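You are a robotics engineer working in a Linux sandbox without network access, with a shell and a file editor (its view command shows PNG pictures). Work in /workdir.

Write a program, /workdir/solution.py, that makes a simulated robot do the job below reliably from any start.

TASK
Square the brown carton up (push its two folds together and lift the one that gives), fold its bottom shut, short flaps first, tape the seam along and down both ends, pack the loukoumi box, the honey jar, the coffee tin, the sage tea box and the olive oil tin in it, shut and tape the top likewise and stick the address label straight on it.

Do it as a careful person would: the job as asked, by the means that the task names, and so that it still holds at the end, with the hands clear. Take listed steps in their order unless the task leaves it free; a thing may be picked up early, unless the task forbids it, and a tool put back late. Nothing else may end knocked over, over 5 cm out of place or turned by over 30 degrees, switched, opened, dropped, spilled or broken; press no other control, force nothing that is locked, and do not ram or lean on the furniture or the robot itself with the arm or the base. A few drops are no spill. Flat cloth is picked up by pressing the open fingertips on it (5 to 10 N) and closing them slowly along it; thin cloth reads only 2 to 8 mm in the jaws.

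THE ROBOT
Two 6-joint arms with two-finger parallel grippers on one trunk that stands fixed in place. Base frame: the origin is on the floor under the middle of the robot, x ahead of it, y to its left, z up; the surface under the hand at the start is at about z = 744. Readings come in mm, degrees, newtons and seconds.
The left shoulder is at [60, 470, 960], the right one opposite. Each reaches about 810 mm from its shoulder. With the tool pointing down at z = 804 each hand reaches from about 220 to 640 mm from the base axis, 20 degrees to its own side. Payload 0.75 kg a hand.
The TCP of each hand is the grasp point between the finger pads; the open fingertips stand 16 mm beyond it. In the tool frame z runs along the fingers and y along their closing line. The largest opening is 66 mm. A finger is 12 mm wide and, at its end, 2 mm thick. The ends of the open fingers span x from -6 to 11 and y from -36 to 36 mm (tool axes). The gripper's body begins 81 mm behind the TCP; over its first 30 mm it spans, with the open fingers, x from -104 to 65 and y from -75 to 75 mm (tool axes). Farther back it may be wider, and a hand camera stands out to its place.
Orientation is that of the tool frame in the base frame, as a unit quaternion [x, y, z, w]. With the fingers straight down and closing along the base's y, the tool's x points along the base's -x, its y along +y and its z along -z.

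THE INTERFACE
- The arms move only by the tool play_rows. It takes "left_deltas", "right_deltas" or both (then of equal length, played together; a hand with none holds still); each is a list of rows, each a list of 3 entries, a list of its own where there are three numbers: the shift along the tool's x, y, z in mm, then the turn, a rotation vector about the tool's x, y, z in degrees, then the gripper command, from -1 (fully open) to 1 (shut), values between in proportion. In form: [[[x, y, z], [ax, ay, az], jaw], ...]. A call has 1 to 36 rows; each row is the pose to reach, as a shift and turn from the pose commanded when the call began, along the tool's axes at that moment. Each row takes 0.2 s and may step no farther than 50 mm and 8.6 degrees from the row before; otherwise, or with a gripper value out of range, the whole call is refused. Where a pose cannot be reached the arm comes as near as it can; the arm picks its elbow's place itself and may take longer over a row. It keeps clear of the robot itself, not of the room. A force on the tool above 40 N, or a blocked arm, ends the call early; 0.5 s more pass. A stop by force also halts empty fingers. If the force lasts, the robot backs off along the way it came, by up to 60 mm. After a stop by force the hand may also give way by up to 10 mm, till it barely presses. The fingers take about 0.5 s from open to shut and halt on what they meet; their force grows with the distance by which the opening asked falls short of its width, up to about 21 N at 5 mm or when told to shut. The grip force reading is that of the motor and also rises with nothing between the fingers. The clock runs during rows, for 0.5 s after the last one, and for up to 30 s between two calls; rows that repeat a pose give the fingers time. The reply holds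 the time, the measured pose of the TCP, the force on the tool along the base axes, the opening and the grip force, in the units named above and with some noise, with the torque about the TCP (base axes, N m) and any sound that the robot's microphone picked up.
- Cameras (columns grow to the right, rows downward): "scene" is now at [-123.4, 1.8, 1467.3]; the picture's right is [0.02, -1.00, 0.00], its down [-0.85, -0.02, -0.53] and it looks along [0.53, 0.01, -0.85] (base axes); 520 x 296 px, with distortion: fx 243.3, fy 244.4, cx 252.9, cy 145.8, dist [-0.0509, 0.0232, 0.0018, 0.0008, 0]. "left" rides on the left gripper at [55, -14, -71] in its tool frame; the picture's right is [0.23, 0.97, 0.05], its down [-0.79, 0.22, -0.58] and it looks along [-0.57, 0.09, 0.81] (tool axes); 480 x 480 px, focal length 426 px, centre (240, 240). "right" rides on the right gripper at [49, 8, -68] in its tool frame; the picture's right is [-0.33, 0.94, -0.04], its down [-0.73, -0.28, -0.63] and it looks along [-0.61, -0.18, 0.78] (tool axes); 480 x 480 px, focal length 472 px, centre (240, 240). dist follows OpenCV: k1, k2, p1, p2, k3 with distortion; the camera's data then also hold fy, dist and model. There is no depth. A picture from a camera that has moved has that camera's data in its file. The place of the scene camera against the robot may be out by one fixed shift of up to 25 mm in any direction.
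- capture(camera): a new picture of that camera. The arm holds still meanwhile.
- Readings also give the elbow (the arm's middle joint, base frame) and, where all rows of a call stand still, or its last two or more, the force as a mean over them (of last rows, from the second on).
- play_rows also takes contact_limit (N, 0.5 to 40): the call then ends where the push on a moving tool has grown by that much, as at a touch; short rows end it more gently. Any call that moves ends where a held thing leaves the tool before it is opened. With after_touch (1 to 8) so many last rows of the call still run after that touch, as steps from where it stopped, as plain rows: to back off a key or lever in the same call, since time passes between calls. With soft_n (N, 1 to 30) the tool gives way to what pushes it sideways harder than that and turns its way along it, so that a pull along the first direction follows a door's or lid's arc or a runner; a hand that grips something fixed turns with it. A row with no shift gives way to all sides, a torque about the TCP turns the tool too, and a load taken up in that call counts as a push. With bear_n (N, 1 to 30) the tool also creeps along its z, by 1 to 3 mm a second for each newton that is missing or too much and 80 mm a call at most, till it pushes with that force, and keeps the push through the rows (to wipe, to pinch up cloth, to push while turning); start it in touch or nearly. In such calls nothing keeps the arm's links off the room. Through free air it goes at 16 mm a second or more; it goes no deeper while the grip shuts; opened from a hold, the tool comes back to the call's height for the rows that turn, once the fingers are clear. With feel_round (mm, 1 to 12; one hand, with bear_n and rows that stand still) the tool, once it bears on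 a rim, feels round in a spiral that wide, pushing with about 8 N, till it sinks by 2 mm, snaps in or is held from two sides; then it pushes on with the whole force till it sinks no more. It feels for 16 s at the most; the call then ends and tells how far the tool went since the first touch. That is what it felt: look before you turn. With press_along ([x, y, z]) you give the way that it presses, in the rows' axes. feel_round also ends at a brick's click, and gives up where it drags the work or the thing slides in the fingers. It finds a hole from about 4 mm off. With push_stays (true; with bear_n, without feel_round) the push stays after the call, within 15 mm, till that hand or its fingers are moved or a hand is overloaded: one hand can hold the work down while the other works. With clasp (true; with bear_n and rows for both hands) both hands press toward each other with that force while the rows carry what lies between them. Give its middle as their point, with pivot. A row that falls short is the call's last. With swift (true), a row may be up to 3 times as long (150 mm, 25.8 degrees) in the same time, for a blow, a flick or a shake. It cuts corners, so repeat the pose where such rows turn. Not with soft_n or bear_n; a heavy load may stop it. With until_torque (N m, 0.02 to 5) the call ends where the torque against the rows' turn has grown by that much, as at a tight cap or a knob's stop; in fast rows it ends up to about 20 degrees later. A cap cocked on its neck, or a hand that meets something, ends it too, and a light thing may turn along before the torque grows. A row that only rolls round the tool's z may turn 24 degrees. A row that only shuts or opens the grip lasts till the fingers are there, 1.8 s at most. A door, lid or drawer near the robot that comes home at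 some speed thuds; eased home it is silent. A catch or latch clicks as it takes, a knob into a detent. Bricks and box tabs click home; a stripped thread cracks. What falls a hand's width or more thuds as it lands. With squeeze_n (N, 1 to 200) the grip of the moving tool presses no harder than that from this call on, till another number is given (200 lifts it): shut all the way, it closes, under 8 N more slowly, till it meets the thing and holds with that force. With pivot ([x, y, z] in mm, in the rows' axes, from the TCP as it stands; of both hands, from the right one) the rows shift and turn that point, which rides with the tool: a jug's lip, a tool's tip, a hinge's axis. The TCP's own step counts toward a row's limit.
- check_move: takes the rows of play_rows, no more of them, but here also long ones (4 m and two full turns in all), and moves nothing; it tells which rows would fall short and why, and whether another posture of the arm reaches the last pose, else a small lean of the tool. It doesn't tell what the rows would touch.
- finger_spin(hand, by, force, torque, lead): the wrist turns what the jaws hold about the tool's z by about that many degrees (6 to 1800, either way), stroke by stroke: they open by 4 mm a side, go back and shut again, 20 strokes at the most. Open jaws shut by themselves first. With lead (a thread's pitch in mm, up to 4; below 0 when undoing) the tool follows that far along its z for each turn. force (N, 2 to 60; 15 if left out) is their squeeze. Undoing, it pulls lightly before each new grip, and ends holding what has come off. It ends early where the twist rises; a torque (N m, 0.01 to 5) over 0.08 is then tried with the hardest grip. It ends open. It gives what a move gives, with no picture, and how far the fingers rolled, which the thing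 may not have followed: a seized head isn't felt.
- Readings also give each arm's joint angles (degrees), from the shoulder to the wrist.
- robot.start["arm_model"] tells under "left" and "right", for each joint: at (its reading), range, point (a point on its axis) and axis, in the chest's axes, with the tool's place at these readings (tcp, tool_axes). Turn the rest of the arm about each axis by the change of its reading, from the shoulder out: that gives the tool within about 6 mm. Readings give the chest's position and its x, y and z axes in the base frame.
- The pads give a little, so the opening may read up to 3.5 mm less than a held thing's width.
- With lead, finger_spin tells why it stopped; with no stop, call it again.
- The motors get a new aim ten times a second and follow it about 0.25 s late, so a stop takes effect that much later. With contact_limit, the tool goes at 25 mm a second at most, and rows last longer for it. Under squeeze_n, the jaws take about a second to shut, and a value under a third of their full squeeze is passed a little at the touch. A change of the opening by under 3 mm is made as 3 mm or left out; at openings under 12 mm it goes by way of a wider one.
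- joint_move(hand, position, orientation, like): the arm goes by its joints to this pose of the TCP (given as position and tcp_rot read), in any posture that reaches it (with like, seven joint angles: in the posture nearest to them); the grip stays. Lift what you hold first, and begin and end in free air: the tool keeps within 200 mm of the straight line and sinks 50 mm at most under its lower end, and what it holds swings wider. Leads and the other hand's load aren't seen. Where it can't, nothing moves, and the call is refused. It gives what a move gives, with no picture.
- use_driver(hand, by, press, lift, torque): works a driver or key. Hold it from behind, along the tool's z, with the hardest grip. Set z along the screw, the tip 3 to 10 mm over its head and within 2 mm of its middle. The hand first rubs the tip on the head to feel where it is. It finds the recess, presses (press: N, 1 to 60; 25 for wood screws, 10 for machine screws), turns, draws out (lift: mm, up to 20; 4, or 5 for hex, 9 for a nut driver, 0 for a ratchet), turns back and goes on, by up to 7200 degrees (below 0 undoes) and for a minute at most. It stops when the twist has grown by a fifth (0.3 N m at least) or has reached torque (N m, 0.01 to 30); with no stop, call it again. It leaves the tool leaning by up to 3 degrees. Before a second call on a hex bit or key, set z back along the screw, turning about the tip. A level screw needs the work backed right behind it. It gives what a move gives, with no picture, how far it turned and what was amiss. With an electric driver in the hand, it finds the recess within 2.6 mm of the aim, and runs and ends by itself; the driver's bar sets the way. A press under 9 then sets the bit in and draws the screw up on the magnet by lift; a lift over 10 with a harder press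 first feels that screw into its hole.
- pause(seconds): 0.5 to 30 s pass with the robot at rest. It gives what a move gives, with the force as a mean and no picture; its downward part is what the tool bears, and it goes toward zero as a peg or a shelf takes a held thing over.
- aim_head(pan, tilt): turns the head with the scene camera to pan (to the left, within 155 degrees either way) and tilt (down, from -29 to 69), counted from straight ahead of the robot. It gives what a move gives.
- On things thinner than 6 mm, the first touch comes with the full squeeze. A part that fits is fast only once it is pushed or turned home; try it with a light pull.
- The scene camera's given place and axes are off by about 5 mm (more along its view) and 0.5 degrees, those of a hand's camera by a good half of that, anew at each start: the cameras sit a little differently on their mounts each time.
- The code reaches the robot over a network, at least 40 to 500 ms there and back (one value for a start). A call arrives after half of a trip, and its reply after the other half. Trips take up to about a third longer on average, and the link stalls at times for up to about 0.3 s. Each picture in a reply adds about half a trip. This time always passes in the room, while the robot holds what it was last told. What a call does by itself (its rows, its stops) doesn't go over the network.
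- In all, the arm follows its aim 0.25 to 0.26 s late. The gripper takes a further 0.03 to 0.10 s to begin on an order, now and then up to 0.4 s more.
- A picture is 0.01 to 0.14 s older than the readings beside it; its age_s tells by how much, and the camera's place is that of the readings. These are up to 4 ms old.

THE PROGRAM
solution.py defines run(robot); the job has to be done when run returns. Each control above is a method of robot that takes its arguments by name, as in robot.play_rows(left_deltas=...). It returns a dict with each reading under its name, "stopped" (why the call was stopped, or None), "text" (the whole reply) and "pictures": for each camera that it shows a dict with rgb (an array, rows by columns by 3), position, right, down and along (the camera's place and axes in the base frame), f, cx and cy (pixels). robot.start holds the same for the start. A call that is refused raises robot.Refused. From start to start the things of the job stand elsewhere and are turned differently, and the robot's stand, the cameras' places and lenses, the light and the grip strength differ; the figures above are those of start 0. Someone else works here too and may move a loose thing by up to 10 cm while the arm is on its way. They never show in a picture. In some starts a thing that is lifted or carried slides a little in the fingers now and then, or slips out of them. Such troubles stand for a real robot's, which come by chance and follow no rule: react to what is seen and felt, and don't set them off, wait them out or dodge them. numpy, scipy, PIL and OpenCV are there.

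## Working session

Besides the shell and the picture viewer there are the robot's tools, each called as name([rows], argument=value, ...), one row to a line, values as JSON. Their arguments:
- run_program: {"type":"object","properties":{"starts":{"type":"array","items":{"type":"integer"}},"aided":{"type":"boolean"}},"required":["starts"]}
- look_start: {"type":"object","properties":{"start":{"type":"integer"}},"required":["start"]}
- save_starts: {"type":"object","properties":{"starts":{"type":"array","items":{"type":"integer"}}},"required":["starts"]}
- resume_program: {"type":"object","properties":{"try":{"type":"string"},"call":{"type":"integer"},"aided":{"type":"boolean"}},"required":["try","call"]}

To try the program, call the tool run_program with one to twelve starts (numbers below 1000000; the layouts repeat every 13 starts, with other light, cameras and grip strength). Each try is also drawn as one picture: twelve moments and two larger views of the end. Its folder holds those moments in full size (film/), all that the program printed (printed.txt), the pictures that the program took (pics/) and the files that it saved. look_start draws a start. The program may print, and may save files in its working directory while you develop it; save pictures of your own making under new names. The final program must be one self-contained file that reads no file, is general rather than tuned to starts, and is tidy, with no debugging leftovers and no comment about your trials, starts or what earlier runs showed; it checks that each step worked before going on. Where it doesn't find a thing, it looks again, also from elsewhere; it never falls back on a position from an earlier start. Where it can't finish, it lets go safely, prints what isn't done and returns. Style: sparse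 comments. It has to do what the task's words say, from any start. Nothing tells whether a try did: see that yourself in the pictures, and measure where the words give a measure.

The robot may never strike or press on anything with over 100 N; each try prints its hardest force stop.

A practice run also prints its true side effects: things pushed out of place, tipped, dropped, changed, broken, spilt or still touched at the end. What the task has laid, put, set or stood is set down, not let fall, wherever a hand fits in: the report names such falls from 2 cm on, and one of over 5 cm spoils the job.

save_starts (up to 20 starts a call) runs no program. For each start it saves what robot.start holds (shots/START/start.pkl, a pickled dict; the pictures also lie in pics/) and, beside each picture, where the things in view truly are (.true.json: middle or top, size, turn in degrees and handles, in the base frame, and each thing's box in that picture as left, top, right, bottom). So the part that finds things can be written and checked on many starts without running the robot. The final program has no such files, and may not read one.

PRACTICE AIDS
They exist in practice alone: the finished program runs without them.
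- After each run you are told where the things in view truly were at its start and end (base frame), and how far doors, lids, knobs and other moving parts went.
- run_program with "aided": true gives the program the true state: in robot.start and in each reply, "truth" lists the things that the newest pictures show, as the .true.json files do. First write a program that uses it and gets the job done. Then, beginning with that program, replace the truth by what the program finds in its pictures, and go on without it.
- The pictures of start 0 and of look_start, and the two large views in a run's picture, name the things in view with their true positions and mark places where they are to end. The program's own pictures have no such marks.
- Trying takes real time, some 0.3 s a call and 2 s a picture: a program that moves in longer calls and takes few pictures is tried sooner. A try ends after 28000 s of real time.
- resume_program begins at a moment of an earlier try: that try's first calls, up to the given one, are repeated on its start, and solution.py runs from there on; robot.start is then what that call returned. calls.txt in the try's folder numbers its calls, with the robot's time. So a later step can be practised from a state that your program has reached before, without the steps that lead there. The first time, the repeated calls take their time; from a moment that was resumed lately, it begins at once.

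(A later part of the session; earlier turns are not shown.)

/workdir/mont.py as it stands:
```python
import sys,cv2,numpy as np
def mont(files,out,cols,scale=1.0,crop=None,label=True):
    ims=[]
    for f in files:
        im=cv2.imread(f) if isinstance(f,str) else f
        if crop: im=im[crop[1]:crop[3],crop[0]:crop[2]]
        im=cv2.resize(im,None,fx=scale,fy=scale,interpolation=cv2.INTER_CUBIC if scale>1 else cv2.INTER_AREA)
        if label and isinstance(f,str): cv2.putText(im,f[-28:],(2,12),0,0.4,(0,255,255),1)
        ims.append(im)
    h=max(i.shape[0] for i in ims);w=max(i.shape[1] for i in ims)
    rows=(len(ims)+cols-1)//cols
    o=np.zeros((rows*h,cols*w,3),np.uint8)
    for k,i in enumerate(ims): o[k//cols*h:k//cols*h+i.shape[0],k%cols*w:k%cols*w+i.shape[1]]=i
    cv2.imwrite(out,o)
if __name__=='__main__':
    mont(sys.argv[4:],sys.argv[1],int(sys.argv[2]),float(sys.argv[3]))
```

```bash
cd /workdir && ./after 099; Q=1 ./lr 099:32 490 540 200
```

```text
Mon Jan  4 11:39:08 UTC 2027
099
--- 27 (layout 1)
549 TROUBLE lay_strip the red tape gun has moved
== 562 seek red tape gun 1460s
== 609 seek red tape gun 1595s
620 TROUBLE lay_strip the tape does not lie along the seam and down the end
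== 674 seek red tape gun 1754s
 dbg label 92 133 1 2 -1 5
 dbg label 98 152 -1 -2 0 0
== 717 end 1875s
--- 29 (layout 3)
91 TROUBLE unfold no room to push the carton's folds together
126 TROUBLE unfold no room to push the carton's folds together
157 TROUBLE unfold the carton's folds do not give
422 TROUBLE confirm the loukoumi box has moved
== 434 seek loukoumi box 1131s
455 TROUBLE pack the carton has moved
 dbg label 94 136 4 -1 -1 5
 dbg label 97 147 1 4 1 0
== 763 end 1973s
--- 32 (layout 6)
64 TROUBLE drag the arm was stopped in row 15 (right hand): the force on the tool passed its limit at 40 N (the readings are from 
343 TROUBLE pack the carton has moved
== 410 seek sage tea box 1065s
495 TROUBLE fold_flaps the arm was stopped in row 20 (right hand): the force on the tool passed its limit at 40 N (the readings ar
532 TROUBLE see_gun the tape gun is not in the hand as expected
535 TROUBLE let_go the arm was stopped in row 36 (right hand): the held thing left the tool
FAIL attempt > tape > lay_strip > see_gun > expect > shut > attempt > let_go > put_gun_back > move > play > check <run_path>.Troub
--- 34 (layout 8)
 dbg label 88 117 0 0 0 6
 dbg label 98 143 -1 -1 0 0
== 640 end 1823s
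   in lou(78 21) y75 t0 z9 sag(21 40) y88 t5 z5 oli(-57 45) y-60 t0 z9
   in lou(76 15) y78 t0 z4 sag(22 37) y90 t6 z1 oli(-57 36) y-56 t0 z4
   in lou(76 19) y74 t0 z6 sag(23 40) y87 t7 z3 oli(-57 40) y-58 t0 z6
   in lou(76 21) y77 t0 z9 sag(24 45) y88 t6 z6 oli(-58 47) y-58 t0 z9
490 r p [308 -292 893] e [-0.9 0.3 -0.8] q [9 -4 150 79 49 49] F [1 -1 4] w 65.7
 dbg still 83 257 1 0 1
492 r p [320 -258 867] e [0.6 0.3 1.2] q [17 4 148 93 44 39] F [-5 -4 3] w 65.7
493 r p [318 -263 839] e [-1.3 -3.1 -2.7] q [12 17 149 104 58 16] F [-2 -3 19] w 64.7
 spy 494 (393 -178 785) y-94 t0 o90 H[-1 99 90 90] tips -82 -52 36 | 75 -46 -67 F 3 0 18 | -2 -3 19
495 !! stopped in row 20 (right hand):  at 40 N
495 r p [359 -262 862] e [-28.6 -5.6 1 ] q [6 30 120 65 81 120] F [-1 -2 4] w 31.9
495 TROUBLE fold_flaps the arm was stopped in row 20 (right hand):  at 40 N
== 495 let_go 1278s
496 l p [435 -87 846] e [3 0.5 0.3] q [48 54 61 61 42 -1] F [7 -6 4] w 0.0
497 l p [434 -89 851] e [2.3 -2 4.9] q [48 54 61 62 41 -2] F [-0 -1 16] w 9.9
498 l p [435 -20 896] e [-1 -1.4 1.6] q [42 41 77 63 45 -8] F [12 -12 -4] w 12.0
499 r p [359 -261 867] e [-0.9 1.8 5.4] q [6 29 120 66 81 118] F [2 1 0] w 31.5
500 r p [358 -260 867] e [-1.4 2.1 5.8] q [6 29 120 66 81 118] F [-0 0 2] w 43.9
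501 r p [381 -330 915] e [0.9 -0.3 1.6] q [-5 24 115 56 91 126] F [-1 2 -6] w 44.5
 chose l 0 of 1 score -0.7 gap 165.5 tilt 0 toward -180 [-2 -17 111 0 86 -2]
502 l p [331 478 1042] e [0.9 -1.9 1.8] q [0 -17 111 -3 85 -3] F [8 0 3] w 66.0
 chose r 0 of 1 score -1.3 gap 167.9 tilt 0 toward -180 [-2 -17 111 0 85 -2]
503 r p [333 -456 1017] e [-0.9 0.2 1.3] q [-1 -12 112 4 89 12] F [1 -0 -5] w 65.5
504 r p [329 -479 1040] e [-0.6 0.6 0.2] q [-1 -17 112 -4 88 -4] F [1 -1 -4] w 65.5
 chose l 11 of 270 score -2.2 gap 36.7 tilt 77 toward -71 [52 5 115 -51 -24 -143]
505 l p [492 252 1040] e [0.1 2.1 -4.8] q [33 -3 114 -35 18 -90] F [1 -1 4] w 66.0
506 l p [341 17 1054] e [1.4 0.1 -5 ] q [53 6 115 -54 -25 -145] F [1 -2 5] w 66.0
 chose r 13 of 270 score -0.8 gap 36.5 tilt 3 toward 62 [18 -14 107 2 85 -76]
508 r p [334 -372 1053] e [0.3 0.2 -2.8] q [19 -14 107 -1 88 -79] F [-6 -2 -4] w 65.5
 chose l 0 of 1 score -1.4 gap 165.5 tilt 0 toward -180 [-2 -17 111 0 86 -2]
510 l p [478 368 1035] e [2.9 -2 4 ] q [22 -8 112 -25 40 -61] F [2 -1 -5] w 66.0
511 l p [332 481 1043] e [2.4 0.8 3.2] q [0 -17 111 -4 85 -3] F [1 0 -5] w 66.0
 chose r 0 of 1 score -0.7 gap 33.7 tilt 0 toward -180 [-2 -17 111 0 85 -2]
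512 r p [329 -482 1040] e [-1.4 -1.7 -0.3] q [-1 -17 112 -4 88 -4] F [6 1 4] w 65.5
 C 513 (399 -182 784) y-90 t0 o90 H[31 80 50 80] 0.89/913 0.94/898 err (-1 0 -1) y0.1 o-0 H[-1 -7 -1 nan]
== 513 lay_strip 1321s
 T 514 red tape gun 418 -582 762 0.86/118 err -3 -1 1 tilt 0
 chose r 12 of 75 score -5.1 gap 42.6 tilt 0 toward 5 [-27 -10 112 0 78 -32]
515 r p [326 -608 844] e [-1.7 -1.6 -2.1] q [-26 5 130 -4 48 -34] F [2 -1 4] w 65.5
518 r p [328 -607 801] e [0.2 -0.2 0 ] q [-26 12 132 -4 40 -34] F [2 -1 4] w 65.5
519 r p [325 -607 761] e [-2.4 0.3 0.4] q [-26 19 133 -5 32 -33] F [2 -1 4] w 65.5
520 r p [325 -606 760] e [-2.1 0.9 -0.4] q [-26 19 133 -4 31 -33] F [-2 1 3] w 21.7
521 r p [327 -604 915] e [-0.1 2.4 -1.5] q [-48 -16 150 64 40 -109] F [7 -6 -5] w 21.8
522 r p [328 -606 1007] e [0.3 0.5 0.4] q [-26 -10 112 -4 81 -33] F [-8 3 -8] w 21.7
 G 524 -4 -36 242 0.61/158 0.48/49 true -16 -37 251
 chose l 0 of 18 score -1.2 gap 11.1 tilt 45 toward -90 [50 47 67 48 38 -71]
525 l p [397 -83 934] e [-2.9 -2.7 3.3] q [53 41 63 35 46 -61] F [-10 12 0] w 66.0
 dbg still 88 316 0 0 0
527 l p [418 -72 857] e [17.8 7.7 6.6] q [51 47 68 44 37 -74] F [-1 4 16] w 66.0
 C 529 (388 -176 784) y-85 t0 o89 H[90 90 90 90] 0.81/351 err (-1 -1 -1) y0.1 o-2 H[7 1 19 1]
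530 r p [401 -288 1094] e [12.2 -31.5 -2.6] q [12 -2 94 30 85 6] F [1 -14 10] w 47.6
532 TROUBLE see_gun the tape gun is not in the hand as expected
 G 532 -4 -36 242 0.08/163 0.07/146 true -19 -45 242
== 532 let_go 1360s
533 l p [417 -72 855] e [17 8.4 4.7] q [51 47 68 44 37 -76] F [2 4 18] w 66.0
534 l p [400 -39 950] e [0.3 0.1 -0.6] q [49 33 74 39 45 -68] F [10 -13 -3] w 66.0
535 !! stopped in row 36 (right hand): the held thing left the tool; the commanded pose is now the measured one 
535 r p [330 -605 958] e [2.3 1.5 4.7] q [-42 -22 141 35 45 -73] F [0 -1 -1] w 0.0
535 TROUBLE let_go the arm was stopped in row 36 (right hand): the held thing left the tool
FAIL attempt > tape > lay_strip > see_gun > expect > shut > attempt > let_go > put_gun_back > move > play > check <run_path>.Trouble: the arm was stopped in row 36 (right hand): the held thing left th
```

```bash
cd /workdir && cat pick.py sc.py; ls runs/099_start32/pics | tail -20; cat runs/099_start32/calls.txt | sed -n 515,540p; ls runs/099_start32
```

```text
#!/usr/bin/env python3
"""pick.py RUN cols scale n1 n2 ... : chosen pictures"""
import sys,cv2,numpy as np,pickle,os
from mont import mont
from sheet import rundir
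V=pickle.load(open(rundir(sys.argv[1])+'/views.pkl','rb'));ims=[]
for n in map(int,sys.argv[4:]):
    v=V[n] if n<0 else min(V,key=lambda v:abs(v['n']-n));im=v['rgb'][:,:,::-1];c=v['hand'] or 'scene'
    if v['hand']: im=np.rot90(im,int(np.round(np.degrees(np.arctan2(v['R'][2,0],-v['R'][2,1]))/90))).copy()
    else:
        q=(np.array([400,-150,850])-v['p'])@v['R'];u=q[:2]/q[2]*v['focal']+v['centre'];w=int(v['focal'][0]*float(os.environ.get('Z',0.75)))
        im=cv2.resize(cv2.getRectSubPix(im.copy(),(w,w),tuple(u)),(480,480),interpolation=cv2.INTER_CUBIC)
    im=(255*(im/255.)**0.75).astype(np.uint8);cv2.putText(im,str(v['n'])+c[0],(3,26),0,1,(0,255,255),2);ims.append(im)
mont(ims,'/workdir/v/a.png',int(sys.argv[2]),float(sys.argv[3]))
"""sc.py RUN n : replays the see_* call that ended at call n and draws the fit"""
from off import *
import off
def replay(run,n,draw=True):
    V=views(run);S=[s for s in pickle.load(open(rundir(run)+'/seen.pkl','rb')) if s[1]<n][-1]
    g=Job.__new__(Job);d,o=pickle.loads(S[2]);vars(g).update(d);todo=[V[k] for k in sorted(V) if k>S[1]]
    def look(arm=None):
        v=[v for v in todo if v.hand==(arm and arm.name)][0];v.tones=tones(v.rgb)-g.blue[v.hand];v.free=clear_of_arms(v,g.arms);v.maps={};return v
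    g.look=look;F=[];old=off.fit
    def f(ms,vs,*a,**k): old(ms,vs,*a,**k);F.append((ms[0],vs))
    off.fit=f
    try: getattr(g,S[0])(*pickle.loads(S[3]) if len(S)>3 else ())
    except Trouble as e: print(e)
    off.fit=old
    m,vs=max(F,key=lambda f:f[0].match)
    if draw: print(['%.2f'%f[0].match for f in F],m.x)
    return g,[i for i in (crop(v,m,400,paint=p) for p in (0,1)[:1+('P' in os.environ)] for v in vs) if i is not None] if draw else m
if __name__=='__main__':
    mont(sum((replay(sys.argv[1],int(n))[1] for n in sys.argv[2:]),[]),'v/a.png',3,1)
542_scene.json
542_scene.png
544_scene.json
544_scene.png
545_right.json
545_right.png
551_scene.json
551_scene.png
552_right.json
552_right.png
554_scene.json
554_scene.png
556_scene.json
556_scene.png
557_left.json
557_left.png
559_scene.json
559_scene.png
560_right.json
560_right.png
515 1277.2 s play_rows
516 1277.3 s capture
517 1277.5 s capture
518 1279.2 s play_rows
519 1280.7 s play_rows
520 1283.1 s play_rows
521 1287.8 s play_rows
522 1290.5 s play_rows
523 1290.7 s capture
524 1290.9 s capture
525 1296.0 s play_rows
526 1296.1 s capture
527 1299.6 s play_rows
528 1299.8 s capture
529 1300.0 s capture
530 1306.0 s play_rows
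531 1306.1 s capture
532 1306.4 s capture
533 1307.8 s play_rows
534 1311.3 s play_rows
535 1319.8 s play_rows
calls.txt
film
film.png
log.txt
pics
printed.txt
rec.pkl
seen.pkl
solution.py
states.pkl
views.pkl
```

```bash
cd /workdir && cat src/shut.py src/turn.py src/square.py
```

```text
# ---------------------------------------------------------------- shutting

def pliers(c, wall, flip, splay, angle, roll, gape, push, inset=48, rise=0, dip=8):
    """One finger lies on a short flap, inset from a long wall; as the hand rolls, the other draws that wall's flap in."""
    crease, _, way, out = c.flap(RIGHT, HEAD, angle)
    inward, outside = -c.R[:, 0], c.wall(wall)[2]
    yields = c.stand > 100 and wall == BACK and 0 < angle < 70
    radius = min(66, (43 - 5 * (wall == FRONT) + 14 * yields) / max(sind(angle), 0.1))
    at = crease + (80 - inset) * np.sign(c.across @ outside) * c.across + radius * way + 2 * out + rise * Z
    R = frame(inward, x=flip * Z)
    outer = np.sign(R[:, 1] @ outside)
    edge = unit(R @ vec(.35 * flip, splay * outer, 1))
    R = rot(np.cross(edge, inward), np.degrees(np.arccos(edge @ inward))) @ R
    R = rot(np.cross(Z, inward), dip) @ rot(np.cross(outside, Z), roll) @ R
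    return Way(at - R @ vec(2 - 6 * flip, -outer * (gape / 2 + 2), TIP), R, jaw_for(gape), 3 * yields * inward - push * Z)


FOLDING = (-40, 0, 36, 64, 80, 98)


class Shutting(Packing):
    def fold_left_flap(self):
        """One open finger folds the flap down and keeps it there, while the other sets its wall square."""
        c = self.carton
        square, loose = c.but(opening=90), c.stand > 100
        square = square.moved(square.middle + c.wall(BACK)[0] - square.wall(BACK)[0])

        def on(angle, tilt, skew, roll):
            crease, along, way, out = square.flap(LEFT, HEAD, angle)
            R = leaning(tilt, c.yaw + skew, roll)
            upper = np.sign(R[2, 1]) * R[:, 1]
            radius = np.interp(angle, FOLDING[:3], (65, 50, 38) if loose else (65, 60, 58))
            if angle > 45:
                radius = (68 * upper @ c.R[:, 0] - 8 + 6 * loose) / sind(angle)
            return tip_at(crease + 38 * along + radius * way + 2 * out - 35 * upper, R, OPEN,
                          2 * (angle > 0) * c.R[:, 0] - max(angle - 54, 0) / 4 * Z)

        options = [[on(angle, *lean) for angle in FOLDING] for lean in product((38, 45, 52), (-20, -10, 0, 10, 20), (90, -90))]
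        boxes = [c.boxes()] + [square.but({(LEFT, HEAD): angle}).boxes(LEFT, (LEFT, HEAD), depth=45) for angle in FOLDING[1:]]
        boxes[-1] += [square.but({(BACK, HEAD): angle}).boards()[BACK, HEAD] for angle in (30, 60, 85)]
        ways = self.approach(self.left, options, boxes, OPEN, room=8, least=-3)
        self.carton = square.but({(LEFT, HEAD): 90})
        self.move(self.left, *ways, step=8)
        self.spy()

    def prop_and_fold(self):
        """The right fingertips keep the carton from sliding away as the left flap is folded."""
        c = self.carton
        p, _, out, *_ = c.wall(RIGHT)
        options = [[tip_at(p + away * out + up * Z, leaning(tilt, heading(-out), roll)) for away, up in ((40, 80), (30, 10), (9, 10))]
                   for tilt, roll in product((25, 40, 55), (0, 180))]
        ways = self.approach(self.right, options, c.boxes(RIGHT, depth=40), OPEN, room=8)
        self.check_carton()
        self.move(self.right, *ways, step=10)
        self.fold_left_flap()
        self.move(self.right, ways[0], back(ways[0], 20, 60))
        self.see_carton()

    def hold_back_flap(self):
        c, arm = self.carton, self.left
        angles = np.interp((0, 0.7, 1), (0, 1), (c.flaps[BACK, HEAD] - 35, 90))

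        def on(angle, R):
            crease, along, way, out = c.flap(BACK, HEAD, angle)
            return tip_at(crease + 80 * along + 48 * way + 2 * out, R, SHUT, -12 * (angle == 90) * Z)

        options = [[on(angle, leaning(tilt, c.yaw + skew, roll)) for angle in angles]
                   for tilt, skew, roll in product((35, 45, 55, 64), range(-45, 61, 15), range(0, 360, 45))]
        boxes = [c.boxes((BACK, HEAD), depth=45) for _ in angles]
        boxes[-1] += [c.but({(FRONT, HEAD): angle}).boards()[FRONT, HEAD] for angle in (30, 60, 85)]
        self.move(arm, *self.approach(arm, options, boxes, SHUT, room=8, least=-3), step=8)
        self.carton = c.but({(wall, HEAD): 90 for wall in (LEFT, RIGHT, BACK)})

    def fold_long_flap(self, wall):
        """The left hand keeps down what is folded, the right one draws the flap in."""
        c, arm = self.carton, self.right
        angles = FOLDING if wall == BACK else np.linspace(65, 98, 6)
        press = [(f, 10, 66, 12 * max(0, k - 2) / 3, 48, 0, min(8 + 0.3 * (98 - f), 29)) for k, f in enumerate(angles)]
        fold = [(98, *s) for s in ((50, 66, 14), (85, 66, 14), (88, 48, 14), (88, 32, 14), (88, 32, 14), (70, 32, 7, 58, 4),
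                                   (45, 42, 5, 84, 10, 15), (20, 62, 5, 112, 13, 25), (0, 66, 10, 118, 8, 33))]
        kinds = list(product((1, -1), (0.4, 0.25, 0.1)))
        options = [[pliers(c, wall, *kind, *s) for s in press + fold] for kind in kinds]
        ways = self.approach(arm, [[back(ways[0], 45)] + ways for ways in options], [c.boxes()] + [[]] * 15, OPEN,
                             costs=np.array([10 * (0.4 - splay) for _, splay in kinds]))
        self.check_carton()
        self.move(arm, ways[0], step=9, free=True)
        self.move(arm, *ways[1:6], step=8)
        self.spy()
        self.move(arm, *ways[6:], step=6, turn=5)
        self.spy()
        self.carton = c.but({(w, HEAD): 90 for w in (LEFT, RIGHT, wall)})

    def fold_flaps(self):
        left, right = self.arms
        if self.carton.flaps[BACK, HEAD] < 30:
            if self.carton.flaps[LEFT, HEAD] < 85:
                self.prop_and_fold()
            self.fold_long_flap(BACK)
            self.move(left, back(left.aim, 10, 5), back(left.aim, 25, 55), step=10)
            self.hold_back_flap()
            self.move(right, back(right.aim, 0, 20), back(right.aim, 70, 20), step=14)
        else:
            self.hold_back_flap()
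        self.see_carton()
        self.fold_long_flap(FRONT)
        self.move_both({arm: [back(arm.aim, 0, 20), back(arm.aim, 20, 85)] for arm in self.arms}, step=12)
        self.carton = self.carton.folded(52, 86, 52)
        self.see_carton()


# ---------------------------------------------------------------- moving the carton

FACING = -92.0


class Handling(Squaring):
    clasp = 7

    def stand_up(self, spot):
        """Takes the lying carton by its upper flap and stands it on its foot."""
        c, arm = self.carton, self.right
        start, goal = c.middle, vec(*spot[:2], self.table + c.stand - 1)

        def turn(t):
            return turn_z(t * wrap(FACING - c.yaw)) @ rot(c.R[:, 0], -90 * t)

        def carried(w, t, high=True):
            at = start + t * (goal - start)
            return Way((vec(*at[:2], self.table + 170) if high else at) + turn(t) @ (w.p - start), turn(t) @ w.R)

        def hold(s, slant, flip, dip=0):
            crease, along, way, out = c.flap(BACK, HEAD, -dip)
            return tip_at(crease + s * along + 45 * way, frame(rot(out, slant) @ -way, y=flip * out))

        options, costs = [], []
        for s, slant, flip, dip in product((0, 25, -25), range(-10, 61, 10), (1, -1), (0, 12, 24)):
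            w, first = hold(s, slant, flip), back(hold(s, slant, flip, dip), 0, 15 - 0.9 * dip)
            down, clear = carried(w, 1, False), (55 + 10 * sind(slant)) / cosd(slant)
            options.append([back(first, clear, 85), back(first, clear), back(first, 20), hold(s, slant, flip, dip),
                            *[carried(w, t) for t in np.linspace(dip / 90, 1, 7)], down, back(down, 75)])
            costs.append(0.05 * abs(s) + 0.03 * abs(slant - 25) + 0.1 * dip)
        self.park(self.left, c.boxes())
        ways = self.approach(arm, options, [c.boxes()] * 2 + [[]] * 11, OPEN, costs=np.array(costs), room=8)
        self.check_carton()
        self.move(arm, *ways[:3], step=12)
        self.jaws(arm, SHUT, 4)
        self.carton, self.guesses = c.moved(goal + Z, turn(1)), [c]
        self.move(arm, *ways[3:-2], step=14, turn=4)
        self.move(arm, ways[-2], step=7)
        self.see_carton(4)

    def let_go_of_flap(self):
        self.jaws(self.right, jaw_for(40))
        self.move(self.right, back(self.right.aim, 75))
        self.see_carton()

    def lay_over(self):
        """Clasps the end walls with the fingertips and lays the carton on its side, its foot toward the robot."""
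        c = self.carton
        a, n, turn = c.R[:, 0], c.R[:, 2], rot(c.R[:, 0], -90)
        steps = [(0, 40, 145, 0), (0, 12, 131.5, 0), (0, 0, 131.5, 0), (0, 0, 131.5, 11),
                 *[(t, 0, 172, 11) for t in np.linspace(0, 1, 5)], (1, 0, 83, 11), (1, 0, 84, 0), (1, 40, 110, 0)]

        def way(arm, roll, t, out, height, push):
            inward, M = -c.wall(LEFT if arm is self.left else RIGHT)[2], rot(a, -90 * t)
            R = rot(np.cross(Z, inward), 5) @ M @ leaning(90, heading(inward), roll)
            at = vec(*c.middle[:2], self.table + height) + M @ (-(124 + out) * inward - 48 * n + 18 * Z)
            return Way(at - R @ vec(2, 0, TIP), R, jaw_for(24), push * M @ inward)

        paths = {arm: self.approach(arm, [[way(arm, roll, *s) for s in steps] for roll in range(0, 360, 15)],
                                    [c.boxes()] + [[]] * (len(steps) - 1), jaw_for(24)) for arm in self.arms}
        self.check_carton()
        self.carton, self.guesses = c.moved(vec(*c.middle[:2], self.table + 84), turn).upended(), [c]
        self.move_both(paths, step=8, turn=5)
        self.see_carton()

    def plan_slide(self, hold, shift, by):
        """Paths on which the open hands clasp the carton by opposite walls or corners and move it."""
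        c, plans, merit = self.carton, {}, 0.15 * abs(by) + 3 * len(hold)
        merit -= (len(hold) == 1) * 0.02 * (self.clasp - 7) * abs(shift @ c.wall(hold[0])[1])
        steps = [(0, 35, 65, 0), (0, 25, 0, 0), (0, 0, 0, 0), *[(t, 0, 0, self.clasp) for t in (0, *np.linspace(0, 1, 5), 1)],
                 (1, 0, 0, 0), (1, 25, 0, 0), (1, 35, 65, 0)]
        slants = ((0, 0), (0, 40), (-10, 20), (10, 20), (-22, 0), (22, 0)) if len(hold) == 2 else ((0, 0),)
        leans = [(tilt, roll, *slant) for tilt, roll, slant in product((3, 14, 25, 40, 55, 68), (0, 180), slants)]
        costs = np.array([0.1 * abs(skew) + 0.06 * follow for _, _, skew, follow in leans])
        stages = [c.moved(c.middle + t * shift, turn_z(t * by)) for t, *_ in steps]
        for arm, walls in zip(self.arms, (hold, [(wall + 2) % 4 for wall in hold])):
            outward = sum(c.wall(wall)[2] for wall in walls)
            edge = sum(c.wall(wall)[0] - c.middle for wall in walls) + BOARD * outward

            def way(tilt, roll, skew, follow, t, out, up, push):
                M, skew = turn_z(t * by), skew + np.clip(by, -follow, follow) * (0.5 - t)
                inward, out = M @ unit(-outward), out + 6 * cosd(tilt) + max(0, 0.6 * (19 - tilt))
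                at = c.middle + t * shift + M @ edge + 33 * (len(hold) - 1) * turn_z(-skew) @ inward - out * inward
                return tip_at(at + (up + 22 - 0.3 * tilt) * Z, leaning(tilt, heading(inward) + skew, roll), OPEN,
                              -push * M @ unit(edge))

            boxes = [stage.boxes(*walls, *product(walls, (HEAD, FOOT)), depth=65) for stage in stages]
            plans[arm] = self.choose(arm, [[way(*lean, *s) for s in steps] for lean in leans], boxes, 66, costs,
                                     room=8, mate=False)
            merit += self.rating[0]
        return merit, by, plans

    def slide(self, spot, by):
        """Moves the carton to the spot and turns it by as much of the angle as the hands can in one go."""
        c, found = self.carton, []
        shift = vec(*(spot - c.middle)[:2], 0)
        holds = [[wall, (wall + 1) % 4][:n] for wall in range(4) for n in (1, 2)]
        for turn, hold in product(np.sign(by) * np.arange(min(abs(by), 90), min(abs(by), 10) - 0.1, -10), holds):
            askew = wrap(heading(sum(c.wall(wall)[2] for wall in hold)) + turn / 2 - 112)
            if abs(askew) + abs(turn) / 2 < 30 + 20 * len(hold):
                with suppress(Trouble):
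                    found.append(self.plan_slide(hold, shift, turn))
        expect(found, "no way to move the carton")
        _, turn, plans = max(found, key=lambda f: f[0] + 3 * (f[1] == by))
        paths = self.start_both(plans, c.boxes(), OPEN)
        self.check_carton()
        self.carton, self.guesses = c.moved(c.middle + shift, turn_z(turn)), [c]
        self.move_both(paths, step=12)
        now = self.see_carton()
        if norm(now.middle - c.middle - shift) + 2 * abs(wrap(now.yaw - c.yaw - turn)) > 6 + 0.5 * (norm(shift) + 2 * abs(turn)):
            self.clasp = min(self.clasp + 3, 18)

    def place(self, spot, slack=12):
        """Brings the standing carton to the spot, its front wall toward the robot."""
        for _ in range(9 + int(self.leeway)):
            by = wrap(FACING - self.carton.yaw - 60) + 60
            if abs(by) < 2 + slack / 6 and norm((spot - self.carton.middle)[:2]) < slack:
                return
            self.slide(spot, by)
        raise Trouble("the carton does not get to its place")


# ---------------------------------------------------------------- squaring up

# Opening, lift of the right fold and push between the folds.
UNFOLDING = [(2, 0, 0), *[(2, lift, 8) for lift in (0, 0.7, 1.4, 2.1, 2.8, 16)], (12, 0, 15), (17, 0, 15), (26, 0, 8),
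             (38, 0, 4), (52, 0, 3), (66, 0, 3), (80, 0, 3), (90, 0, 2)]
GIVEN = 11


class Squaring(Sight):
    vigour = 0

    def drag(self, goal):
        """Slides the flat carton under the right fingertips, which it follows with some slip."""
        c, arm = self.carton, self.right
        shift, by = 1.1 * (goal.middle - c.middle) * [1, 1, 0], 1.6 * wrap(goal.yaw - c.yaw)
        steps = [(0, 70, 0), (0, 12, 0), (0, 4, 9), (0.5, 4, 9), (1, 4, 9), (1, 12, 0), (1, 70, 0)]
        options = [[tip_at(vec(*(c.middle + t * shift)[:2], self.table + 4 + up), leaning(0, toward + t * by),
                           push=push * (0.5 * (t > 0) * shift / (norm(shift) + 5) - Z)) for t, up, push in steps]
                   for toward in range(0, 360, 30)]
        ways = self.approach(arm, options, touched(c.boxes(), 30), OPEN)
        self.check_carton()
        self.move(arm, *ways, step=7, turn=2)
        self.park(arm, goal.boxes())
        self.carton = goal
        self.see_carton(0.1)

    def plan_unfolding(self):
        """The fingers rest on the table so that their corners meet the folds at the height of the creases."""
        c, plans, vigour = self.carton, [], self.vigour
        a, b, _ = c.R.T

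        def stage(slide, opening):
            k = c.but(opening=opening)
            return k.moved(k.middle + np.interp(opening, (50, 88), (0, slide)) * a)

        def stop(n, slide, lean, rise, opening, lift, push, out=0, up=0):
            tilt, rise = np.interp(opening, (50, 88), (25 + lean / 12, 46)), np.interp(opening, (50, 80), (0, rise))
            at = stage(slide, opening).p - (123 + 0.7 * out - rise * cosd(opening) / sind(opening)) * a + n * b
            up += 9 * sind(tilt) - 1 + rise
            return tip_at(vec(*at[:2], self.table + up), rot(a, lean) @ leaning(tilt, c.yaw), jaw_for(2),
                          (push + vigour * (push > 10)) * a - 5 * (push > 5) * Z)

        def ram(n, slide, tilt, roll, skew, opening, lift, push, out=0, up=0, press=0):
            p, along, *_ = stage(slide, opening).wall(RIGHT)
            R, gape = leaning(tilt, c.yaw + 180 + skew, roll), 8.1 / sind(tilt) - 4 + 5 * (opening > 45)
            at = p + 80 * along + n * b + (out + 8 * abs(sind(skew))) * a + (lift + up - 2) * Z
            return tip_at(at - (gape / 2 + 2) * np.sign(R[2, 1]) * R[:, 1], R, jaw_for(gape),
                          -(push + vigour * (push > 10)) * a - press * Z)

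        steps = [(2, 0, 0, 9, 95), (2, 0, 0, 9, 22), (2, 0, 0, 9), *UNFOLDING]
        if c.opening > 10:
            steps = [(max(opening, c.opening), 0, min(push, 5), *rest) for opening, _, push, *rest in steps]
        stops, rams = grid((0, 12, 24), (25, 60)), grid((35, 29), (90, -90), (0, -18, 18, -35, 35))
        for n, slide in product((-30, 0, 30), (50, 0)):
            boxes = [touched(stage(slide, s[0]).boxes(), 50) for s in steps]
            with suppress(Trouble):
                left = self.choose(self.left, [[stop(n, slide, *kind, *s) for s in steps] for kind in stops], boxes, 2,
                                   stops @ [0.05, 0.02], room=8, mate=False)
                merit = self.rating[0] + 0.3 * min(left[1][:3 + GIVEN, 2].min() - 60, 0)
                options = [[ram(n, slide, *kind, *s) for s in steps + [(93, 0, 2, 0, 0, 15)]] for kind in rams]
                right = self.choose(self.right, options, boxes + boxes[-1:], 14, np.abs(rams - [35, 0, 0]) @ [0.3, 0, 0.1],
                                    room=8, mate=False)
                plans.append((merit + self.rating[0], {self.left: left, self.right: right}))
        expect(plans, "no room to push the carton's folds together")
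        return max(plans, key=lambda plan: plan[0])[1]

    def feel_table(self, ways):
        """How far above each hand's way its fingertips meet the table."""
        heights, found = {arm: [99, 99] for arm in ways}, {}
        for up in range(6, -13, -2):
            paths = {arm: [back(way, 0, up)] for arm, way in ways.items() if arm not in found}
            if not paths:
                break
            self.move_both(paths, step=4)
            for arm in paths:
                heights[arm].append(arm.tip[2] - ways[arm].p[2] - TIP * ways[arm].R[2, 2])
                if heights[arm][-1] > max(up + 4, heights[arm][-3] - 1.2):
                    found[arm] = heights[arm][-1]
        self.debug("table", *[10 * vec(*heights[arm][2:], found.get(arm, 99)) for arm in ways])
        return {arm: found.get(arm, 0.0) for arm in ways}

    def unfold(self):
        c, plans = self.carton, self.plan_unfolding()
        paths = self.start_both(plans, c.boxes(), jaw_for(16))
        self.check_carton()
        self.move_both({arm: ways[:1] for arm, ways in paths.items()}, step=12, free=True)
        raised = self.feel_table({arm: ways[1] for arm, ways in paths.items()})
        paths = {arm: [Way(w.p + (raised[arm] - 1 - 0.5 * arm.side) * Z, w.R, w.jaw, w.push) for w in ways]
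                 for arm, ways in paths.items()}
        self.move_both({arm: ways[:3] for arm, ways in paths.items()}, step=4)
        self.move_both({arm: ways[3:2 + GIVEN] for arm, ways in paths.items()}, step=4)
        try:
            self.carton = c.but(opening=max(c.opening, UNFOLDING[GIVEN - 1][0]))
            expect(self.see_carton(4).opening > 25, "the carton's folds do not give")
        except Trouble:
            self.carton, self.vigour = c, self.vigour + 4
            self.move_both({arm: [Way(w.p, w.R, push=0.4 * w.push) for w in ways[GIVEN:6:-1]] +
                            [back(ways[7], by, up, jaw_for(40)) for by, up in ((0, 8), (25, 8), (30, 70))] for arm, ways in paths.items()}, step=6)
            raise
        self.move_both({arm: ways[2 + GIVEN:] for arm, ways in paths.items()}, step=6)
        fold = self.left.tip + 3 * c.R[:, 0]
        self.carton = Carton(c.p + ((fold - c.p) @ c.R[:, 0] + 120) * c.R[:, 0], c.R, 93)
        self.spy()
        left, a = self.left.aim, c.R[:, 0]
        self.move(self.left, *[Way(left.p - out * a + up * Z, left.R) for out, up in ((10, 0), (32, 2), (45, 70))], step=6)
        self.spy()
        self.see_carton(4)

    def lock(self):
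        """Bends in the left short flap, which keeps the walls from springing back."""
        c, arm = self.carton, self.left
        steps = [(-35, 62), (0, 58), (35, 62), (58, 68), (78, 72), (45, 62), (10, 62), (-35, 62)]

        def on(angle, radius, height, tilt, skew, roll):
            crease, _, way, out = c.flap(LEFT, HEAD, angle)
            return tip_at(crease + radius * way + 3 * out + height * Z, leaning(tilt, c.yaw + skew, roll),
                          push=-max(0, angle - 30) / 25 * out)

        options = [[on(*step, *kind) for step in steps]
                   for kind in product((10, 40), (82, 68, 54, 42), (0, 15, 30, 45), range(0, 360, 45))]
        boxes = [c.but({(LEFT, HEAD): max(angle, 38 * (k > 4))}).boxes(LEFT, (LEFT, HEAD), depth=65) for k, (angle, _) in enumerate(steps)]
        self.move(arm, *self.approach(arm, options, boxes, SHUT, room=8, least=0), step=8)
        self.spy()
        self.move(self.right, *[back(self.right.aim, by, up) for by, up in ((0, 6), (40, -15), (110, -15))], step=6)
        self.carton = c.but({(LEFT, HEAD): 36}, 81)
        expect(self.see_carton(5).opening > 68, "the carton does not stay square")
```

```bash
cd /workdir && python3 pick.py 099:32 3 1 523 524 528 529 531 532
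```

```text
(no output)
```

View /workdir/v/a.png

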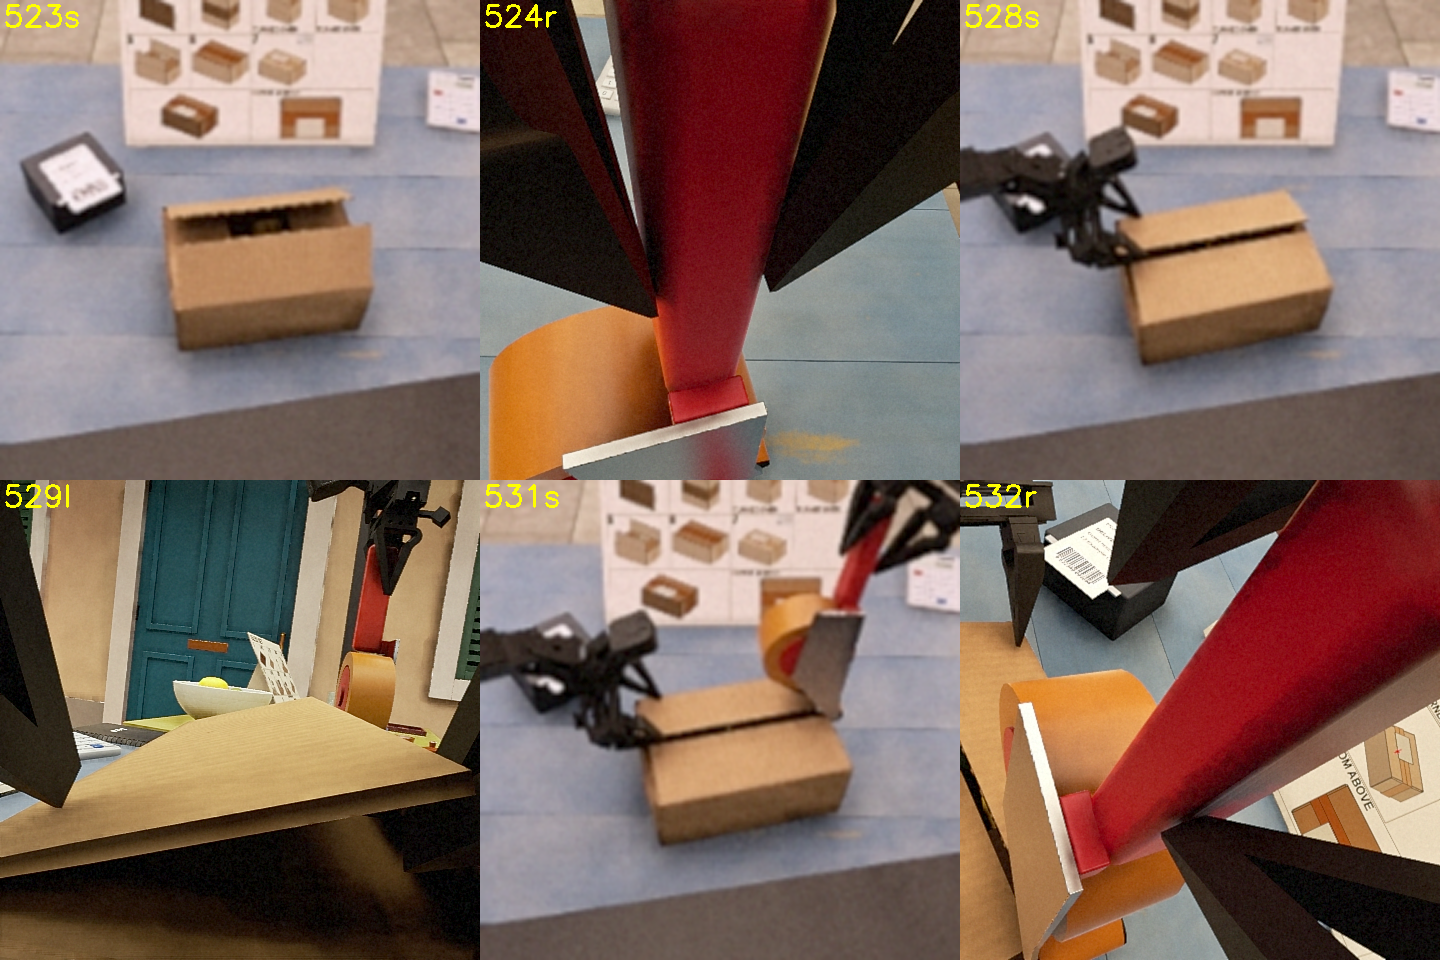

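```bash
cd /workdir && Q=1 ./lr 099:29 56 175 170 | grep -v -e chose -e "^[0-9]* [lr] p" | head -70; cat src/dev.py
```

```text
 found 7 off 0 -4 2 worst 1 1 4 C (0 -1 0) y-0.1 o-0 H[0 0 0 0]
== 61 square_up 142s
== 61 drag 144s
 dbg still 91 261 1 0 0
 C 67 (412 -241 751) y-76 t0 o2 H[1 0 0 0] 0.89/330 err (0 -1 1) y-0.3 o-0 H[1 nan 0 nan]
== 67 drag 164s
 dbg still 88 283 0 0 0
 C 73 (408 -238 751) y-76 t0 o2 H[2 0 -1 0] 0.90/330 err (0 -1 1) y-0.3 o-0 H[2 nan -1 nan]
== 73 drag 181s
 dbg still 90 271 0 0 0
 C 79 (411 -236 751) y-77 t0 o2 H[4 0 -1 0] 0.91/340 err (1 -1 1) y-0.3 o-0 H[4 nan -1 nan]
== 79 drag 199s
 dbg still 88 324 0 0 0
 C 85 (417 -230 751) y-80 t0 o2 H[5 0 -1 1] 0.90/349 err (0 -1 1) y-0.2 o-0 H[5 nan -1 nan]
== 85 drag 217s
 dbg still 90 324 0 0 0
 C 91 (411 -227 751) y-80 t0 o2 H[7 1 -1 1] 0.91/345 err (0 -1 1) y-0.5 o-0 H[7 nan -1 nan]
== 91 unfold 233s
91 TROUBLE unfold no room to push the carton's folds together
== 91 let_go 234s
 C 100 (411 -226 752) y-80 t0 o2 H[7 1 -1 1] 0.87/657 0.88/640 err (0 -1 2) y-0.4 o0 H[7 1 -1 nan]
== 100 square_up 248s
== 100 drag 252s
 dbg still 91 321 0 0 0
 C 106 (396 -237 752) y-81 t0 o2 H[8 1 -2 1] 0.87/364 err (-1 -1 2) y-0.5 o0 H[8 1 -2 nan]
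== 106 drag 270s
 dbg still 85 318 0 0 0
 C 111 (397 -236 752) y-82 t0 o2 H[9 2 -2 1] 0.86/363 err (-1 -1 2) y-0.3 o0 H[9 2 -2 nan]
== 111 drag 285s
 dbg still 85 329 0 0 0
 C 116 (401 -233 752) y-84 t0 o2 H[9 2 -2 1] 0.87/361 err (-1 -1 2) y-0.4 o0 H[9 2 -2 nan]
== 116 drag 299s
 dbg still 87 343 0 0 0
 C 121 (404 -230 752) y-85 t0 o2 H[9 2 -2 1] 0.88/362 err (-1 -1 1) y-0.5 o0 H[9 2 -2 nan]
== 121 drag 324s
 dbg still 89 322 0 0 0
 C 126 (407 -228 752) y-85 t0 o2 H[9 3 -3 0] 0.89/347 err (-1 -1 1) y-0.4 o0 H[9 3 -3 nan]
== 126 unfold 341s
126 TROUBLE unfold no room to push the carton's folds together
== 126 let_go 342s
 C 135 (408 -228 751) y-85 t0 o2 H[8 1 -1 1] 0.86/691 0.87/683 err (0 -1 2) y-0.1 o-0 H[nan 1 -1 nan]
== 135 square_up 356s
== 135 drag 360s
 dbg still 89 307 0 0 0
 C 140 (384 -249 751) y-91 t0 o2 H[8 1 -1 1] 0.90/385 err (0 -1 1) y-0.2 o-0 H[8 1 -1 nan]
== 140 unfold 386s
 dbg still 91 310 0 0 0
 dbg table 49 45 16 9 8 10 10 70 53 24 2 -6 -9 -12 -12
 C 155 (416 -330 767) y-85 t0 o13 H[9 1 -1 1] 0.43/312 0.47/237 err (28 -89 -29) y5.2 o11 H[9 1 -1 1]
157 TROUBLE unfold the carton's folds do not give
== 157 let_go 427s
 C 169 (386 -234 751) y-90 t0 o2 H[8 1 -1 1] 0.94/696 0.94/695 err (0 -1 2) y-0.4 o-0 H[nan 1 -2 nan]
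== 169 square_up 446s
== 169 drag 448s
 dbg still 93 333 -1 0 0
 C 174 (387 -233 751) y-91 t0 o2 H[9 2 -2 1] 0.92/374 err (-1 -1 2) y-0.2 o-0 H[nan 2 -2 nan]
== 174 unfold 462s


import pickle, json, os, time, traceback, glob
np.set_printoptions(precision=1, suppress=True, linewidth=190)
LOG = open("log.txt", "w")
REC, VIEWS, TRUTH, STATES, SEEN = [], [], {}, {}, []
DEV = dict(n=0, moved=0, off=None, t0=time.time())
DRY = os.getcwd().startswith("/tmp/dry")
def log(*a): print(*a, file=LOG, flush=True)
def ff(a): return " ".join("%.0f" % k for k in np.atleast_1d(a)).replace("-0", "0")
_call, _look, _check = Rig.call, Sight.look, Rig.check
def dev_call(self, name, **kw):
    DEV["n"] += 1
    r = _call(self, name, **kw)
    for t in r.get("truth", []) if name == "capture" else []:
        TRUTH[t["name"]] = dict(t, n=DEV["n"])
    if name != "capture":
        DEV["moved"] = DEV["n"]
        REC.append(dict(n=DEV["n"], f=name, kw=kw, r={k: v for k, v in r.items() if k not in ("truth", "text")}))
        if r.get("stopped") or r.get("heard"): log(DEV["n"], "  !!", r.get("stopped") or "", r.get("heard") or "")
    return r
def dev_check(self, reply, arms):
    for a in arms:
        log(DEV["n"], a.name[0], "p", a.p.round(), "e", a.p - a.aim.p, logm(a.R @ a.aim.R.T), "q", a.q.round(), "F", a.force.round(), "w", a.width)
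        REC[-1][a.name] = dict(q=a.q, true_q=a.true_q, aim_q=a.aim_q, sent=a.sent, p=a.p, R=a.R, aim=(a.aim.p, a.aim.R, a.aim.push), trail=a.trail)
    _check(self, reply, arms)
def fresh(): return {k: t for k, t in TRUTH.items() if t["n"] >= DEV["moved"]}
def dev_look(self, arm=None):
    v = _look(self, arm)
    v.n, v.truth = DEV["n"], fresh()
    VIEWS.append(dict(vars(v), tones=None, maps={}))
    log(DEV["n"], "pic", arm.name if arm else "scene")
    return v
Rig.call, Sight.look, Rig.check = dev_call, dev_look, dev_check
NAMES = dict(front=FRONT, right=RIGHT, back=BACK, left=LEFT)
def true_carton(guess, truth=None):
    pts, flaps, opening = {}, {}, None
    for k, t in (truth or fresh()).items():
        w = k.split()
        if w[1:2] != ["carton"] or w[-1] == "inside": continue
        key = FRONT if len(w) == 2 else NAMES[w[2]] if w[3] == "wall" else (NAMES[w[2]], HEAD if w[3] == "bottom" else FOOT)
        pts[key] = mine(t["centre"])
        if isinstance(key, tuple): flaps[key] = t["now"]
        elif key: opening = 180 - t["now"] if key == BACK else t["now"]
    if len(pts) < 3 or opening is None: return None
    B = Carton(np.zeros(3), np.eye(3), opening).but(flaps).boards()
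    m, w = np.array([B[k].p for k in pts]), np.array(list(pts.values()))
    R = Rotation.align_vectors(w - w.mean(0), m - m.mean(0))[0].as_matrix()
    c = Carton(w.mean(0) - R @ m.mean(0), R, opening, {k: flaps.get(k, np.nan) for k in guess.flaps})
    return max([c, c.half_turned(), c.upended(), c.upended().half_turned()], key=lambda k: np.trace(k.R.T @ guess.R))
def mine(p):
    return vec(*p) if DEV["off"] is None else DEV["off"][0] @ p + DEV["off"][1]
def tell(c):
    if c is None: return "-"
    return f"({ff(c.middle)}) y{c.yaw:.0f} t{np.degrees(np.arccos(min(1, abs(c.R[2]).max()))):.0f} o{c.opening:.0f} H[{ff([c.flaps[w,HEAD] for w in range(4)])}]"
def diff(c, t):
    if t is None: return ""
    return f"({ff(c.middle - t.middle)}) y{c.yaw - t.yaw:.1f} o{c.opening - t.opening:.0f} H[{ff([c.flaps[w,HEAD] - t.flaps[w,HEAD] for w in range(4)])}]"
_fit = fit
def fit(models, *a, **k):
    _fit(models, *a, **k); DEV["match"] = DEV.get("match", []) + ["%.2f/%d" % (models[0].match, models[0].tries)]
def state(g): return pickle.dumps(({k: v for k, v in vars(g).items() if k != "robot"} | dict(sights=[]), DEV["off"]))
def real(g): return not isinstance(g, Rehearsal)
def wrapped(cls, name, after=None, keep=False):
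    old = getattr(cls, name)
    def new(g, *a, **k):
        if not real(g): return old(g, *a, **k)
        n = DEV["n"]
        if keep:
            STATES.setdefault(n, state(g)); log(f"== {n} {name} {' '.join(x if isinstance(x, str) else ff(x) for x in a if isinstance(x, (str, int, float, np.ndarray)))} {time.time() - DEV['t0']:.0f}s")
        else: SEEN.append((name, n, state(g), pickle.dumps(a))); DEV["match"] = []
        r = None
        try:
            r = old(g, *a, **k); return r
        except Trouble as e:
            DEV.get("last") is e or log(DEV["n"], "  TROUBLE", name, e); DEV["last"] = e; raise
        finally:
            if after: after(g, r, *a)
    setattr(cls, name, new)
def ms(): m = DEV["match"]; return " ".join(m[:1] + sorted(m[1:])[-1:])
def after_survey(g, r):
    k = [k for k in g.things if k in TRUTH]
    if len(k) > 2:
        m, w = np.array([TRUTH[n]["centre"] for n in k]), np.array([g.things[n].p for n in k])
        R = turn_z(logm(Rotation.align_vectors((w - w.mean(0)) * [1, 1, 0], (m - m.mean(0)) * [1, 1, 0])[0].as_matrix())[2])
        DEV["off"] = R, w.mean(0) - R @ m.mean(0); log("   found", len(k), "off", ff((w - m).mean(0)), "worst", ff(np.abs(w - m @ R.T - DEV["off"][1]).max(0)), "C", diff(g.carton, true_carton(g.carton, TRUTH)))
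def after_carton(g, r, *a): log("   C", DEV["n"], tell(g.carton), ms(), "err", diff(g.carton, true_carton(g.carton)))
def after_thing(g, r, name):
    t = fresh().get(name); log("   T", DEV["n"], name, r and ff(r.p), ms(), t and r and "err " + ff(r.p - mine(t["centre"])) + " tilt %s" % t["tilt"])
def after_confirm(g, r, arm, th, *a):
    t = fresh().get(th.name); log("   conf", DEV["n"], r is not None and ff(r), ms(), t and "true " + ff(mine(t["centre"]) - th.p))
def true_roller(g):
    t = fresh().get(GUN)
    if not t: return None
    R = g.right; c, h = R.R.T @ (mine(t['centre']) - R.p), R.R.T @ (mine(t['handles'][0]) - R.p)
    u = unit((c - h) * [1, 0, 1]); G = np.column_stack([u, Y, np.cross(u, Y)])
    return h - G @ vec(-96, -16.5, 29) + G @ ROLLER
def after_gun(g, r):
    t = true_roller(g); log("   G", DEV["n"], ff(g.gun[0] + g.gun[1] @ ROLLER), ms(), t is not None and "true " + ff(t))
def spy(g):
    if DRY or not TRUTH or not SPY: return
    g.look(); k = true_carton(g.carton); s = tell(k); t = fresh().get(GUN)
    if g.gun and k and t:
        cc, h = mine(t['centre']), mine(t['handles'][0]); a, n = k.R[:, 0], k.R[:, 2]
        r = rot(n, -18.3) @ unit(cc - h) * 236.5 + h - k.middle - 64.5 * Z; u = rot(n, -10) @ unit(cc - h)
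        s += ' roller s %.0f z %.0f o %.0f lean %.0f' % (r @ a, r[2], r @ n, np.degrees(np.arctan2(-u @ a, -u[2])))
    elif k: s += " tips " + " | ".join(ff((a.tip - k.middle) @ k.R) for a in g.arms)
    log("   spy", DEV["n"], s, "F", ff(g.left.force), "|", ff(g.right.force))
def inside(g, *a):
    if not DRY and TRUTH: g.look()
    c = true_carton(g.carton) or g.carton
    log("   in", *[f"{k[:3]}({ff(((mine(t['centre']) - c.middle) @ c.R)[[0, 2]])}) y{wrap(t['yaw'] - c.yaw, 180):.0f} t{t['tilt']:.0f} z{t['foot_top_z'][0] - g.table:.0f}" for k, t in fresh().items() if k in GOODS and norm(t["centre"] - c.middle) < 150])
Job.spy, SPY, Job.debug = spy, True, lambda g, *a: real(g) and log("   dbg", *[x if isinstance(x, str) else ff(x) for x in a])
if DRY:
    expect = lambda h, w: h or w.startswith(("missed", "the ")) or (_ for _ in ()).throw(Trouble(w))
    for k in ("see_carton", "see_thing", "see_gun", "confirm", "check_carton", "check_thing"): setattr(Sight, k, getattr(Rehearsal, k))
    Taping.check_strip = Rehearsal.check_strip; Labelling.see_label = Rehearsal.see_label; Sight.find_carton = Rehearsal.see_carton
    Sight.survey = lambda g: (vars(g).update(pickle.load(open(f"/workdir/cal/g{os.environ['ST']}.pkl", "rb"))), [g.park(a) for a in g.arms])
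else:
    for k, f in dict(see_carton=after_carton, find_carton=after_carton, see_thing=after_thing, confirm=after_confirm, see_gun=after_gun).items(): wrapped(Sight, k, f)
for k, f in dict(survey=after_survey, drag=None, unfold=None, lock=None, stand_up=None, lay_over=None, slide=None, pack=inside, bring_near=None, fold_left_flap=None,
                 fold_flaps=None, square_up=None, at_best_spot=None, shut=None, tape_other_end=None, fill=None, address=None, lay_strip=None, take_label=None, lay_label=None, seek=None, let_go=None).items(): wrapped(Job, k, f, True)
_choose, _travel = Planner.choose, Planner.travel
def dev_choose(self, arm, options, *a, **k):
    w, q = _choose(self, arm, options, *a, **k); z = w[-1].R[:, 2]
    if real(self): DEV[tuple(q[0])] = ("   chose", arm.name[0], options.index(w), "of", len(options), "score %.1f gap %.1f" % self.rating, "tilt %.0f toward %.0f" % (np.degrees(np.arccos(min(1, -z[2]))), heading(z)), q[-1].round())
    return w, q
def dev_travel(self, arm, goal, *a, **k):
    if tuple(goal) in DEV: log(*DEV.pop(tuple(goal)))
    _travel(self, arm, goal, *a, **k)
Planner.choose, Planner.travel = dev_choose, dev_travel
_play = Rig.play
def dev_play(self, rows, options):
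    n = DEV.get("slow")
    if not n or sys._getframe(1).f_code.co_name == "travel": return _play(self, rows, options)
    for k in range(0, len(next(iter(rows.values()))) - 1, n):
        _play(self, {a: r[k:k + n + 1] for a, r in rows.items()}, options); spy(self)
        for a in DEV.get("cams", ""): self.look(self.left if a == "l" else self.right)
Rig.play = dev_play
import sys, types
for _k in (Arm, Way, Box, Carton, Thing, Cameras):
    _k.__module__ = "off"; setattr(sys.modules.setdefault("off", types.ModuleType("off")), _k.__name__, _k)
def restore(robot, run, call):
    d = glob.glob(f"/workdir/runs/{run}")[0]; g = Job.__new__(Job)
    STATES.update({k: v for k, v in pickle.load(open(d + "/states.pkl", "rb")).items() if k <= call})
    v, DEV["off"] = pickle.loads(STATES[call]); vars(g).update(v, robot=robot); DEV["n"] = DEV["moved"] = call
    for a in g.arms:
        if DRY: robot.put(a.name, *a.sent, np.insert(a.q, 2, 0).tolist())
        else: a.read(robot.start)
    TRUTH["x"] = dict(n=-1)
    return g
print = lambda *a, _p=print, **k: _p(*a, **k) if k else log(DEV["n"], "  PRINT", *a)
def run(robot):
    try:
        g = main(robot)
        STATES[DEV["n"]] = state(g); log(f"== {DEV['n']} end {time.time() - DEV['t0']:.0f}s")
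    except Exception:
        e = traceback.format_exc().split("\n"); log("FAIL " + " > ".join(k for k in (l.split(" in ")[-1] for l in e if l.startswith("  File")) if k not in "run main <lambda> new at_best_spot dev_play dev_check move_both <genexpr> dev_choose dev_travel".split()), e[-2])
    for k, v in dict(rec=REC, views=VIEWS, states=STATES, seen=SEEN).items(): pickle.dump(v, open(k + ".pkl", "wb"))
```

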